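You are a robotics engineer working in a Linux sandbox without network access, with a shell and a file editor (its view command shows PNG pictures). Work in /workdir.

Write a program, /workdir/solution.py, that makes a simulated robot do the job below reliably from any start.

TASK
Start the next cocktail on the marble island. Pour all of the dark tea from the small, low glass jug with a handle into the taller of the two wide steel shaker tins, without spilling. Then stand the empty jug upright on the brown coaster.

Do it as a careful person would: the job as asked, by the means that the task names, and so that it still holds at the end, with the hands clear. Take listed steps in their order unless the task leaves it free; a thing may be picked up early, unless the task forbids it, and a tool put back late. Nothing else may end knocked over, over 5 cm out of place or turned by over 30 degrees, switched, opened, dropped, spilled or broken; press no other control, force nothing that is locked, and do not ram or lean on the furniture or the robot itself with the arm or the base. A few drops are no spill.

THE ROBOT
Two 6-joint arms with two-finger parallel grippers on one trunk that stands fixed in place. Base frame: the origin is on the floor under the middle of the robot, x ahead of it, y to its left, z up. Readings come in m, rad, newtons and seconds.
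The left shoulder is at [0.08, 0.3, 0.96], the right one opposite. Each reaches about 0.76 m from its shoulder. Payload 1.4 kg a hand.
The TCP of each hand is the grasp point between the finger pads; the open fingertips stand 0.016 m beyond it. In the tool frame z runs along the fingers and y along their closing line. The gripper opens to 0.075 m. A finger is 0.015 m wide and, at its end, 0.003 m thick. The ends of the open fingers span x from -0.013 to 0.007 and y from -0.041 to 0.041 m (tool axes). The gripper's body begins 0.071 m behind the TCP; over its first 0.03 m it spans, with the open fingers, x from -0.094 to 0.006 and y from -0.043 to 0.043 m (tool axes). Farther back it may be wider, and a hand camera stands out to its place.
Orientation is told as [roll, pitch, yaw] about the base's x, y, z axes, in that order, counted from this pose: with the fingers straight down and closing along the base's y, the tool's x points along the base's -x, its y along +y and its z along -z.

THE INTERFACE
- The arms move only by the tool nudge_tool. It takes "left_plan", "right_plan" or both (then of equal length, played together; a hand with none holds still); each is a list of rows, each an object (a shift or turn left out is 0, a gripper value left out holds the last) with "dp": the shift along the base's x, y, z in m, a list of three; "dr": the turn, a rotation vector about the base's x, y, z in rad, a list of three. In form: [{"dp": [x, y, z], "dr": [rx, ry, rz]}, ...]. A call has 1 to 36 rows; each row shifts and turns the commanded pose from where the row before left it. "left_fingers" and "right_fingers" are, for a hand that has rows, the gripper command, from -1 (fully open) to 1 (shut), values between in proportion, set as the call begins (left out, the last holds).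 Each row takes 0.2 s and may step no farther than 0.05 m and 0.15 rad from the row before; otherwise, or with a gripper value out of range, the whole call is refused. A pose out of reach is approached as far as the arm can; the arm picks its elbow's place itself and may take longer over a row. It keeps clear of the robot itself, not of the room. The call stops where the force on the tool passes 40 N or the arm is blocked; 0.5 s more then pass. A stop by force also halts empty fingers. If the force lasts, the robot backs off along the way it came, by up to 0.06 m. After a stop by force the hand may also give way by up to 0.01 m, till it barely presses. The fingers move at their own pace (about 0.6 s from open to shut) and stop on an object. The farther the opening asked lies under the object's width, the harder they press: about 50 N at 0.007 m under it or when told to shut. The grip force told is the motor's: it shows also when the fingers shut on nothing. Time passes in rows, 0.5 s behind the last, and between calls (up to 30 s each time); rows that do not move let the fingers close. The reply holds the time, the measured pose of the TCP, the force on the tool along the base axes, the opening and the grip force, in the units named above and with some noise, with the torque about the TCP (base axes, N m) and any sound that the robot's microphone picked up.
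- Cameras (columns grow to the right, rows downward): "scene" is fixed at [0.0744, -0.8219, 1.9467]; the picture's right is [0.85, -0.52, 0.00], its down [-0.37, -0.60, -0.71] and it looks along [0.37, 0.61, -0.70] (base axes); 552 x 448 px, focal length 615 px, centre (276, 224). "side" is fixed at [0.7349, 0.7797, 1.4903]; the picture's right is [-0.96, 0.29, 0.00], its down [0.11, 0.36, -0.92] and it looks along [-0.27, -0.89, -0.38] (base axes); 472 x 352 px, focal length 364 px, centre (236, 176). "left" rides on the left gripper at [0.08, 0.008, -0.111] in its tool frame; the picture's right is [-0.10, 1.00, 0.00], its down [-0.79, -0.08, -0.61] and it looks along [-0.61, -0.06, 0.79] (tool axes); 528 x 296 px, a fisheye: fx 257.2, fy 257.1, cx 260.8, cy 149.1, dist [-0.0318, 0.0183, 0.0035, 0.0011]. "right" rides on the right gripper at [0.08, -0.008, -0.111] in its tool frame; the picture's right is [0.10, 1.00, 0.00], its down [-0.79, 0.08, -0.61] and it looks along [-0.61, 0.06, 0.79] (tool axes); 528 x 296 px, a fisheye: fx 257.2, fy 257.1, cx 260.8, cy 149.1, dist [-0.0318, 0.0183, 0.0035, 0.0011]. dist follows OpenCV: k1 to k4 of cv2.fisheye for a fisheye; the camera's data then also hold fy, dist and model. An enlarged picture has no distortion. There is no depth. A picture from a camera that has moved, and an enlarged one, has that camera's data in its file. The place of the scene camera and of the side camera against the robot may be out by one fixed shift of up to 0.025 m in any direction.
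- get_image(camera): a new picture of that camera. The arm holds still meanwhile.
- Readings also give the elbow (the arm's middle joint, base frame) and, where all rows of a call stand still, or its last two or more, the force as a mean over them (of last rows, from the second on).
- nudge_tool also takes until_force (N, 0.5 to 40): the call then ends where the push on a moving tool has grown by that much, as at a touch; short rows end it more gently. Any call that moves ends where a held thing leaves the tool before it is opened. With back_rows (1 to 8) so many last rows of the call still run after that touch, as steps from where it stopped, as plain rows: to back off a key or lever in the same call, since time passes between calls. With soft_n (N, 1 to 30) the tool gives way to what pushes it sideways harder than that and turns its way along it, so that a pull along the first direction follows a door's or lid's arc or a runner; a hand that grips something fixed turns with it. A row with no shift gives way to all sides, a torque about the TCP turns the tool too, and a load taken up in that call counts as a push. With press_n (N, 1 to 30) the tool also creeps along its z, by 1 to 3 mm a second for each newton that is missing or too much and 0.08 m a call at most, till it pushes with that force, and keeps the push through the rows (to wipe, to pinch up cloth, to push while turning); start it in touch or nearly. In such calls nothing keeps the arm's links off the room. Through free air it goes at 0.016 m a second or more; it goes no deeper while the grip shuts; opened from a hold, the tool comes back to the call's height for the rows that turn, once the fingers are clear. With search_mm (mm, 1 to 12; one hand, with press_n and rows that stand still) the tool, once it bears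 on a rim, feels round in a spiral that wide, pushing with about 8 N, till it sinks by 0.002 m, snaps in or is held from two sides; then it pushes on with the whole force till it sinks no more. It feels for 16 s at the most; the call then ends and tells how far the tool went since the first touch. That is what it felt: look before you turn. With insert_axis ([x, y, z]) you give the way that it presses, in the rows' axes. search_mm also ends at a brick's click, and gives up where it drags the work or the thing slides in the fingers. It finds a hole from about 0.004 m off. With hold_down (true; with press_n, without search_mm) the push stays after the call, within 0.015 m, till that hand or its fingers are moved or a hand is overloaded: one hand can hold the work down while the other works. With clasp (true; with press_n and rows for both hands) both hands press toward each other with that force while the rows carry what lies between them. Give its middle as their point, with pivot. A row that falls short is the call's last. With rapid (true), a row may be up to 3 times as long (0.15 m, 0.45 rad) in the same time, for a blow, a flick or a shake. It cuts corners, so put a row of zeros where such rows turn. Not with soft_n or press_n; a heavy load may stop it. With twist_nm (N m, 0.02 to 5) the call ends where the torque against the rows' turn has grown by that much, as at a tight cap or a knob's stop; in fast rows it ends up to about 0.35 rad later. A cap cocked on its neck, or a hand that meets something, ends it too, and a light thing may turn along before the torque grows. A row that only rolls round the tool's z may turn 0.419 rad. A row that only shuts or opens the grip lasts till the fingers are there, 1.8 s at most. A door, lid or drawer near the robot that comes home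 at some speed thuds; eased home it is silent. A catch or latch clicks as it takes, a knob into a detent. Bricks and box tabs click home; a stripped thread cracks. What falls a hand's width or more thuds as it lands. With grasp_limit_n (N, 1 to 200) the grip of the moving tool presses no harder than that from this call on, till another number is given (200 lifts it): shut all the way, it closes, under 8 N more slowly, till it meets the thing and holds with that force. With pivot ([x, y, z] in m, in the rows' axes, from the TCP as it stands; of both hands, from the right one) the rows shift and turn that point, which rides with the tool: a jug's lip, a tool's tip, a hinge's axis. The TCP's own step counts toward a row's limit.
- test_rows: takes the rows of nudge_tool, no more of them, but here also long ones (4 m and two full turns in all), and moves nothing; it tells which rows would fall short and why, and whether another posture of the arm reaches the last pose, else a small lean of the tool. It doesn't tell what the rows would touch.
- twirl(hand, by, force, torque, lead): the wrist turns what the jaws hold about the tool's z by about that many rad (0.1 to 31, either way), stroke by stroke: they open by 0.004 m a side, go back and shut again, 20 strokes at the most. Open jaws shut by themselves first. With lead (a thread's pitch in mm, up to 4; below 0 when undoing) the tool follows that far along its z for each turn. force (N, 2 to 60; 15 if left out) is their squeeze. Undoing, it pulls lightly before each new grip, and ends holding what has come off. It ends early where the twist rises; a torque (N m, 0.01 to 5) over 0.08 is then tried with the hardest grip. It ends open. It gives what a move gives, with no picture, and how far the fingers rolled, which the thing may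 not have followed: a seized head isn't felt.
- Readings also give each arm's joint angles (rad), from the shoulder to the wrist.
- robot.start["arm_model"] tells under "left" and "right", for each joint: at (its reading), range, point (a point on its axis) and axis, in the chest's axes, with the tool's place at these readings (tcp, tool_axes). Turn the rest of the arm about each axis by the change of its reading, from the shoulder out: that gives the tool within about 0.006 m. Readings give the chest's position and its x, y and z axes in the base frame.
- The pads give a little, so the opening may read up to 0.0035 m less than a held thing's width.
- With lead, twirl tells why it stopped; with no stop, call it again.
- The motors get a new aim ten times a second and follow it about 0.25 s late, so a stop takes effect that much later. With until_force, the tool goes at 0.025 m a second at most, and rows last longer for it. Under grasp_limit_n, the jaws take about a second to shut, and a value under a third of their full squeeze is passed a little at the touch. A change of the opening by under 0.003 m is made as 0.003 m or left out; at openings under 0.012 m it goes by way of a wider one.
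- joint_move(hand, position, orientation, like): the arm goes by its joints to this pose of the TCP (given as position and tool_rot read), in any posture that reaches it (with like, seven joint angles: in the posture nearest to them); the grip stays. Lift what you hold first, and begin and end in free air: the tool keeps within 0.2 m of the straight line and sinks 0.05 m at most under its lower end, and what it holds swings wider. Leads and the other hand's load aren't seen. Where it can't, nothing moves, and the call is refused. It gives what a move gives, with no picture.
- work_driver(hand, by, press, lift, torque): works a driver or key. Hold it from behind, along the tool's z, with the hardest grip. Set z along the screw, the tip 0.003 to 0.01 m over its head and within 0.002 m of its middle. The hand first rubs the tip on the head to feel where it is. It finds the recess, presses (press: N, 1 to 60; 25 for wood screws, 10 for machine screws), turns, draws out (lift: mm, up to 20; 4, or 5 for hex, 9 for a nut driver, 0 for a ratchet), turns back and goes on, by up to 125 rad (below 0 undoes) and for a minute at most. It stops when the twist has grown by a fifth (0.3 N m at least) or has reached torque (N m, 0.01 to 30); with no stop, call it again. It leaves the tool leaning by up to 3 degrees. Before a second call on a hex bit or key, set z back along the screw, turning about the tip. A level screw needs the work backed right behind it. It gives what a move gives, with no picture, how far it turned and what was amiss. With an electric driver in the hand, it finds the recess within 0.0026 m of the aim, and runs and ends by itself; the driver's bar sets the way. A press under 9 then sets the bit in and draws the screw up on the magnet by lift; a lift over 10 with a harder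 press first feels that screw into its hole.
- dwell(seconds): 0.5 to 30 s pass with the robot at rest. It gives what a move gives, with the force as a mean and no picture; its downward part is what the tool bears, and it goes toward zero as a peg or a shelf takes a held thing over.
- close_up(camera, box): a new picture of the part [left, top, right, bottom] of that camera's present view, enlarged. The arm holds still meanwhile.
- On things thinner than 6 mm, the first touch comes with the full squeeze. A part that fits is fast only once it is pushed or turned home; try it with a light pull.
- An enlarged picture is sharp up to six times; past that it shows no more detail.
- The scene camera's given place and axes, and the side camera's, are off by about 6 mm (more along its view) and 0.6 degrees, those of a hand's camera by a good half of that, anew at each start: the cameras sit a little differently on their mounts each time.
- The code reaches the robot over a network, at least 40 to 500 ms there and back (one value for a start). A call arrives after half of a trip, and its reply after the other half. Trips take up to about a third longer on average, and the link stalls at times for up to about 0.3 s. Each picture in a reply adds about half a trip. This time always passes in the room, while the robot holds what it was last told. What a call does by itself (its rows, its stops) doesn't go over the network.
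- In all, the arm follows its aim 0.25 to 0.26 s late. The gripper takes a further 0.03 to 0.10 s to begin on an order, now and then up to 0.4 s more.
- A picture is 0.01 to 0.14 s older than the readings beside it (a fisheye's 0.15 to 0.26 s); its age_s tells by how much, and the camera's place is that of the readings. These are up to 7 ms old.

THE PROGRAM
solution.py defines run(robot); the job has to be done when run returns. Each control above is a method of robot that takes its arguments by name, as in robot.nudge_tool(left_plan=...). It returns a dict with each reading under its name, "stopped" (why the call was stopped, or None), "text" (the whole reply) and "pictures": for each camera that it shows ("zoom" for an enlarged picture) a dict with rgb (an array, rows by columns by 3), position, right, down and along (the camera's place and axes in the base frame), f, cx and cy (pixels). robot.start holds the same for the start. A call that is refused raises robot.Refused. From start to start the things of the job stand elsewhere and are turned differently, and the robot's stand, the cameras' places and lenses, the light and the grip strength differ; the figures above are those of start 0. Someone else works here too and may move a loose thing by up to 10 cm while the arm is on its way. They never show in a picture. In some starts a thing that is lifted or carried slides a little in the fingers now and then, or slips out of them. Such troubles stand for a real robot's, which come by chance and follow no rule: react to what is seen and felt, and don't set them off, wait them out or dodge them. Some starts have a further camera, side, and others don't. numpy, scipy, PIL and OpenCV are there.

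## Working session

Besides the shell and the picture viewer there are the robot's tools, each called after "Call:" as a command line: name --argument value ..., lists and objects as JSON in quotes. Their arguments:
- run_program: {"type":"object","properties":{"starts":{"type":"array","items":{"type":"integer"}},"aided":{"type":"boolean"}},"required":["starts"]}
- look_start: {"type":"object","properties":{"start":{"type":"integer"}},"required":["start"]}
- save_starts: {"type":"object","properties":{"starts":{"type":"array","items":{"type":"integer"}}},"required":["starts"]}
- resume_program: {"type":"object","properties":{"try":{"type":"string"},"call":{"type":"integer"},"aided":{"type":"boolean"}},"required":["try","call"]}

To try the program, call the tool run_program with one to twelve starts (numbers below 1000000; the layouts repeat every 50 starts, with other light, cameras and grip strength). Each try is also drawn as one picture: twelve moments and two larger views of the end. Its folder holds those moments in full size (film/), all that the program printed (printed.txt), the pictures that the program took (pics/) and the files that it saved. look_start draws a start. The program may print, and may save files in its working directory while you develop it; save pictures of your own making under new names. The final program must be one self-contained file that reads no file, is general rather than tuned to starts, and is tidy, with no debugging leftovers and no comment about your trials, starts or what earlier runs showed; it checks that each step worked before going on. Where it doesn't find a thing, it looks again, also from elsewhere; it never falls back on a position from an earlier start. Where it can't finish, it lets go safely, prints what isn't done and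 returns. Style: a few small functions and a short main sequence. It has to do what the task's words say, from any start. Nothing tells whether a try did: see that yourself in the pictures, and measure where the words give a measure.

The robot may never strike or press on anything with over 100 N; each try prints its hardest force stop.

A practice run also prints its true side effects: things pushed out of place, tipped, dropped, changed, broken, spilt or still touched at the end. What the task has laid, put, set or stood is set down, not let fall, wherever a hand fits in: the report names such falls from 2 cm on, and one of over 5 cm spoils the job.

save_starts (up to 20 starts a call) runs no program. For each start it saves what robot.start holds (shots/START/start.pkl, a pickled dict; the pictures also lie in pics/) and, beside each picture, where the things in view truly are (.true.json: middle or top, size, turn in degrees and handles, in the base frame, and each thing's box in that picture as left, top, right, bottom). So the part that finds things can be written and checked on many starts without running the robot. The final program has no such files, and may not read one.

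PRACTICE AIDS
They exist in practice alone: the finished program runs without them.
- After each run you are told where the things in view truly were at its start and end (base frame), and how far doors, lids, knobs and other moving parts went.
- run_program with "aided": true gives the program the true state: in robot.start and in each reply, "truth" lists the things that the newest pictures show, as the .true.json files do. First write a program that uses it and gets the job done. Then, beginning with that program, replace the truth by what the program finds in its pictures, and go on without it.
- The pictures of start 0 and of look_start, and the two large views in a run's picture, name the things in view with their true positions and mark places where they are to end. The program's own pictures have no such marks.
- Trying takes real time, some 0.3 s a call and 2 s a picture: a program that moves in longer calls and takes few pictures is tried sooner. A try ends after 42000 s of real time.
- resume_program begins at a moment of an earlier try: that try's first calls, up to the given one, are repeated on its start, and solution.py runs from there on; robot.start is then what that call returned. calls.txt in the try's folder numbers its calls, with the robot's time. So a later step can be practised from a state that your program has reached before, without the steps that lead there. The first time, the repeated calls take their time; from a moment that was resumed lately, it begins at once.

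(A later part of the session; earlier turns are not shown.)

View /workdir/v/marks_all.png

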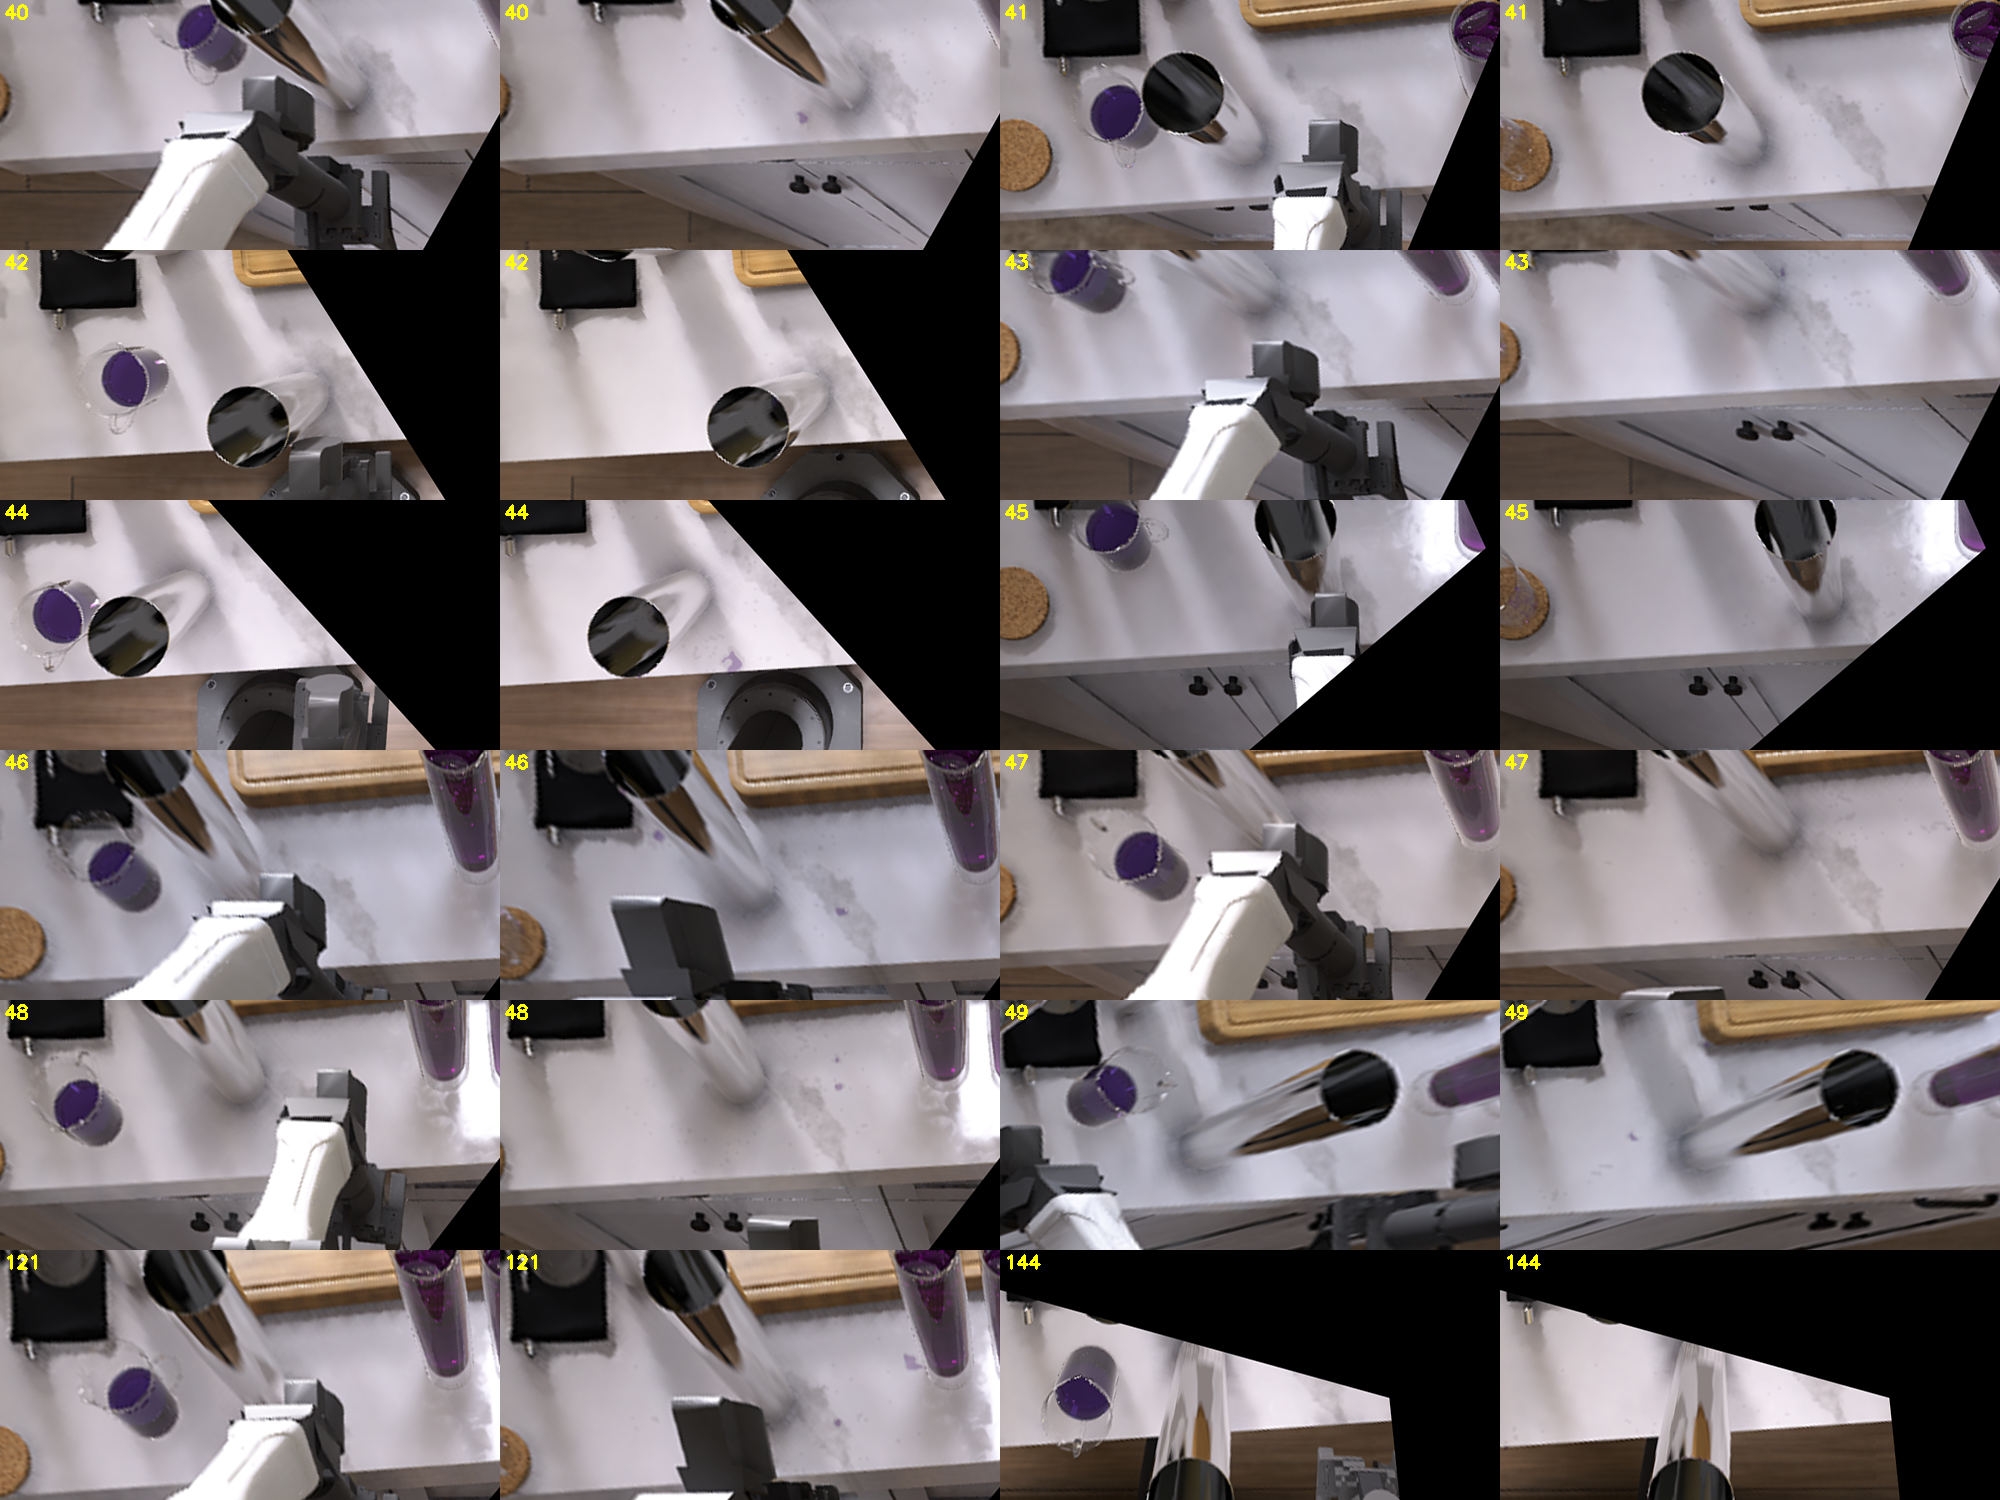

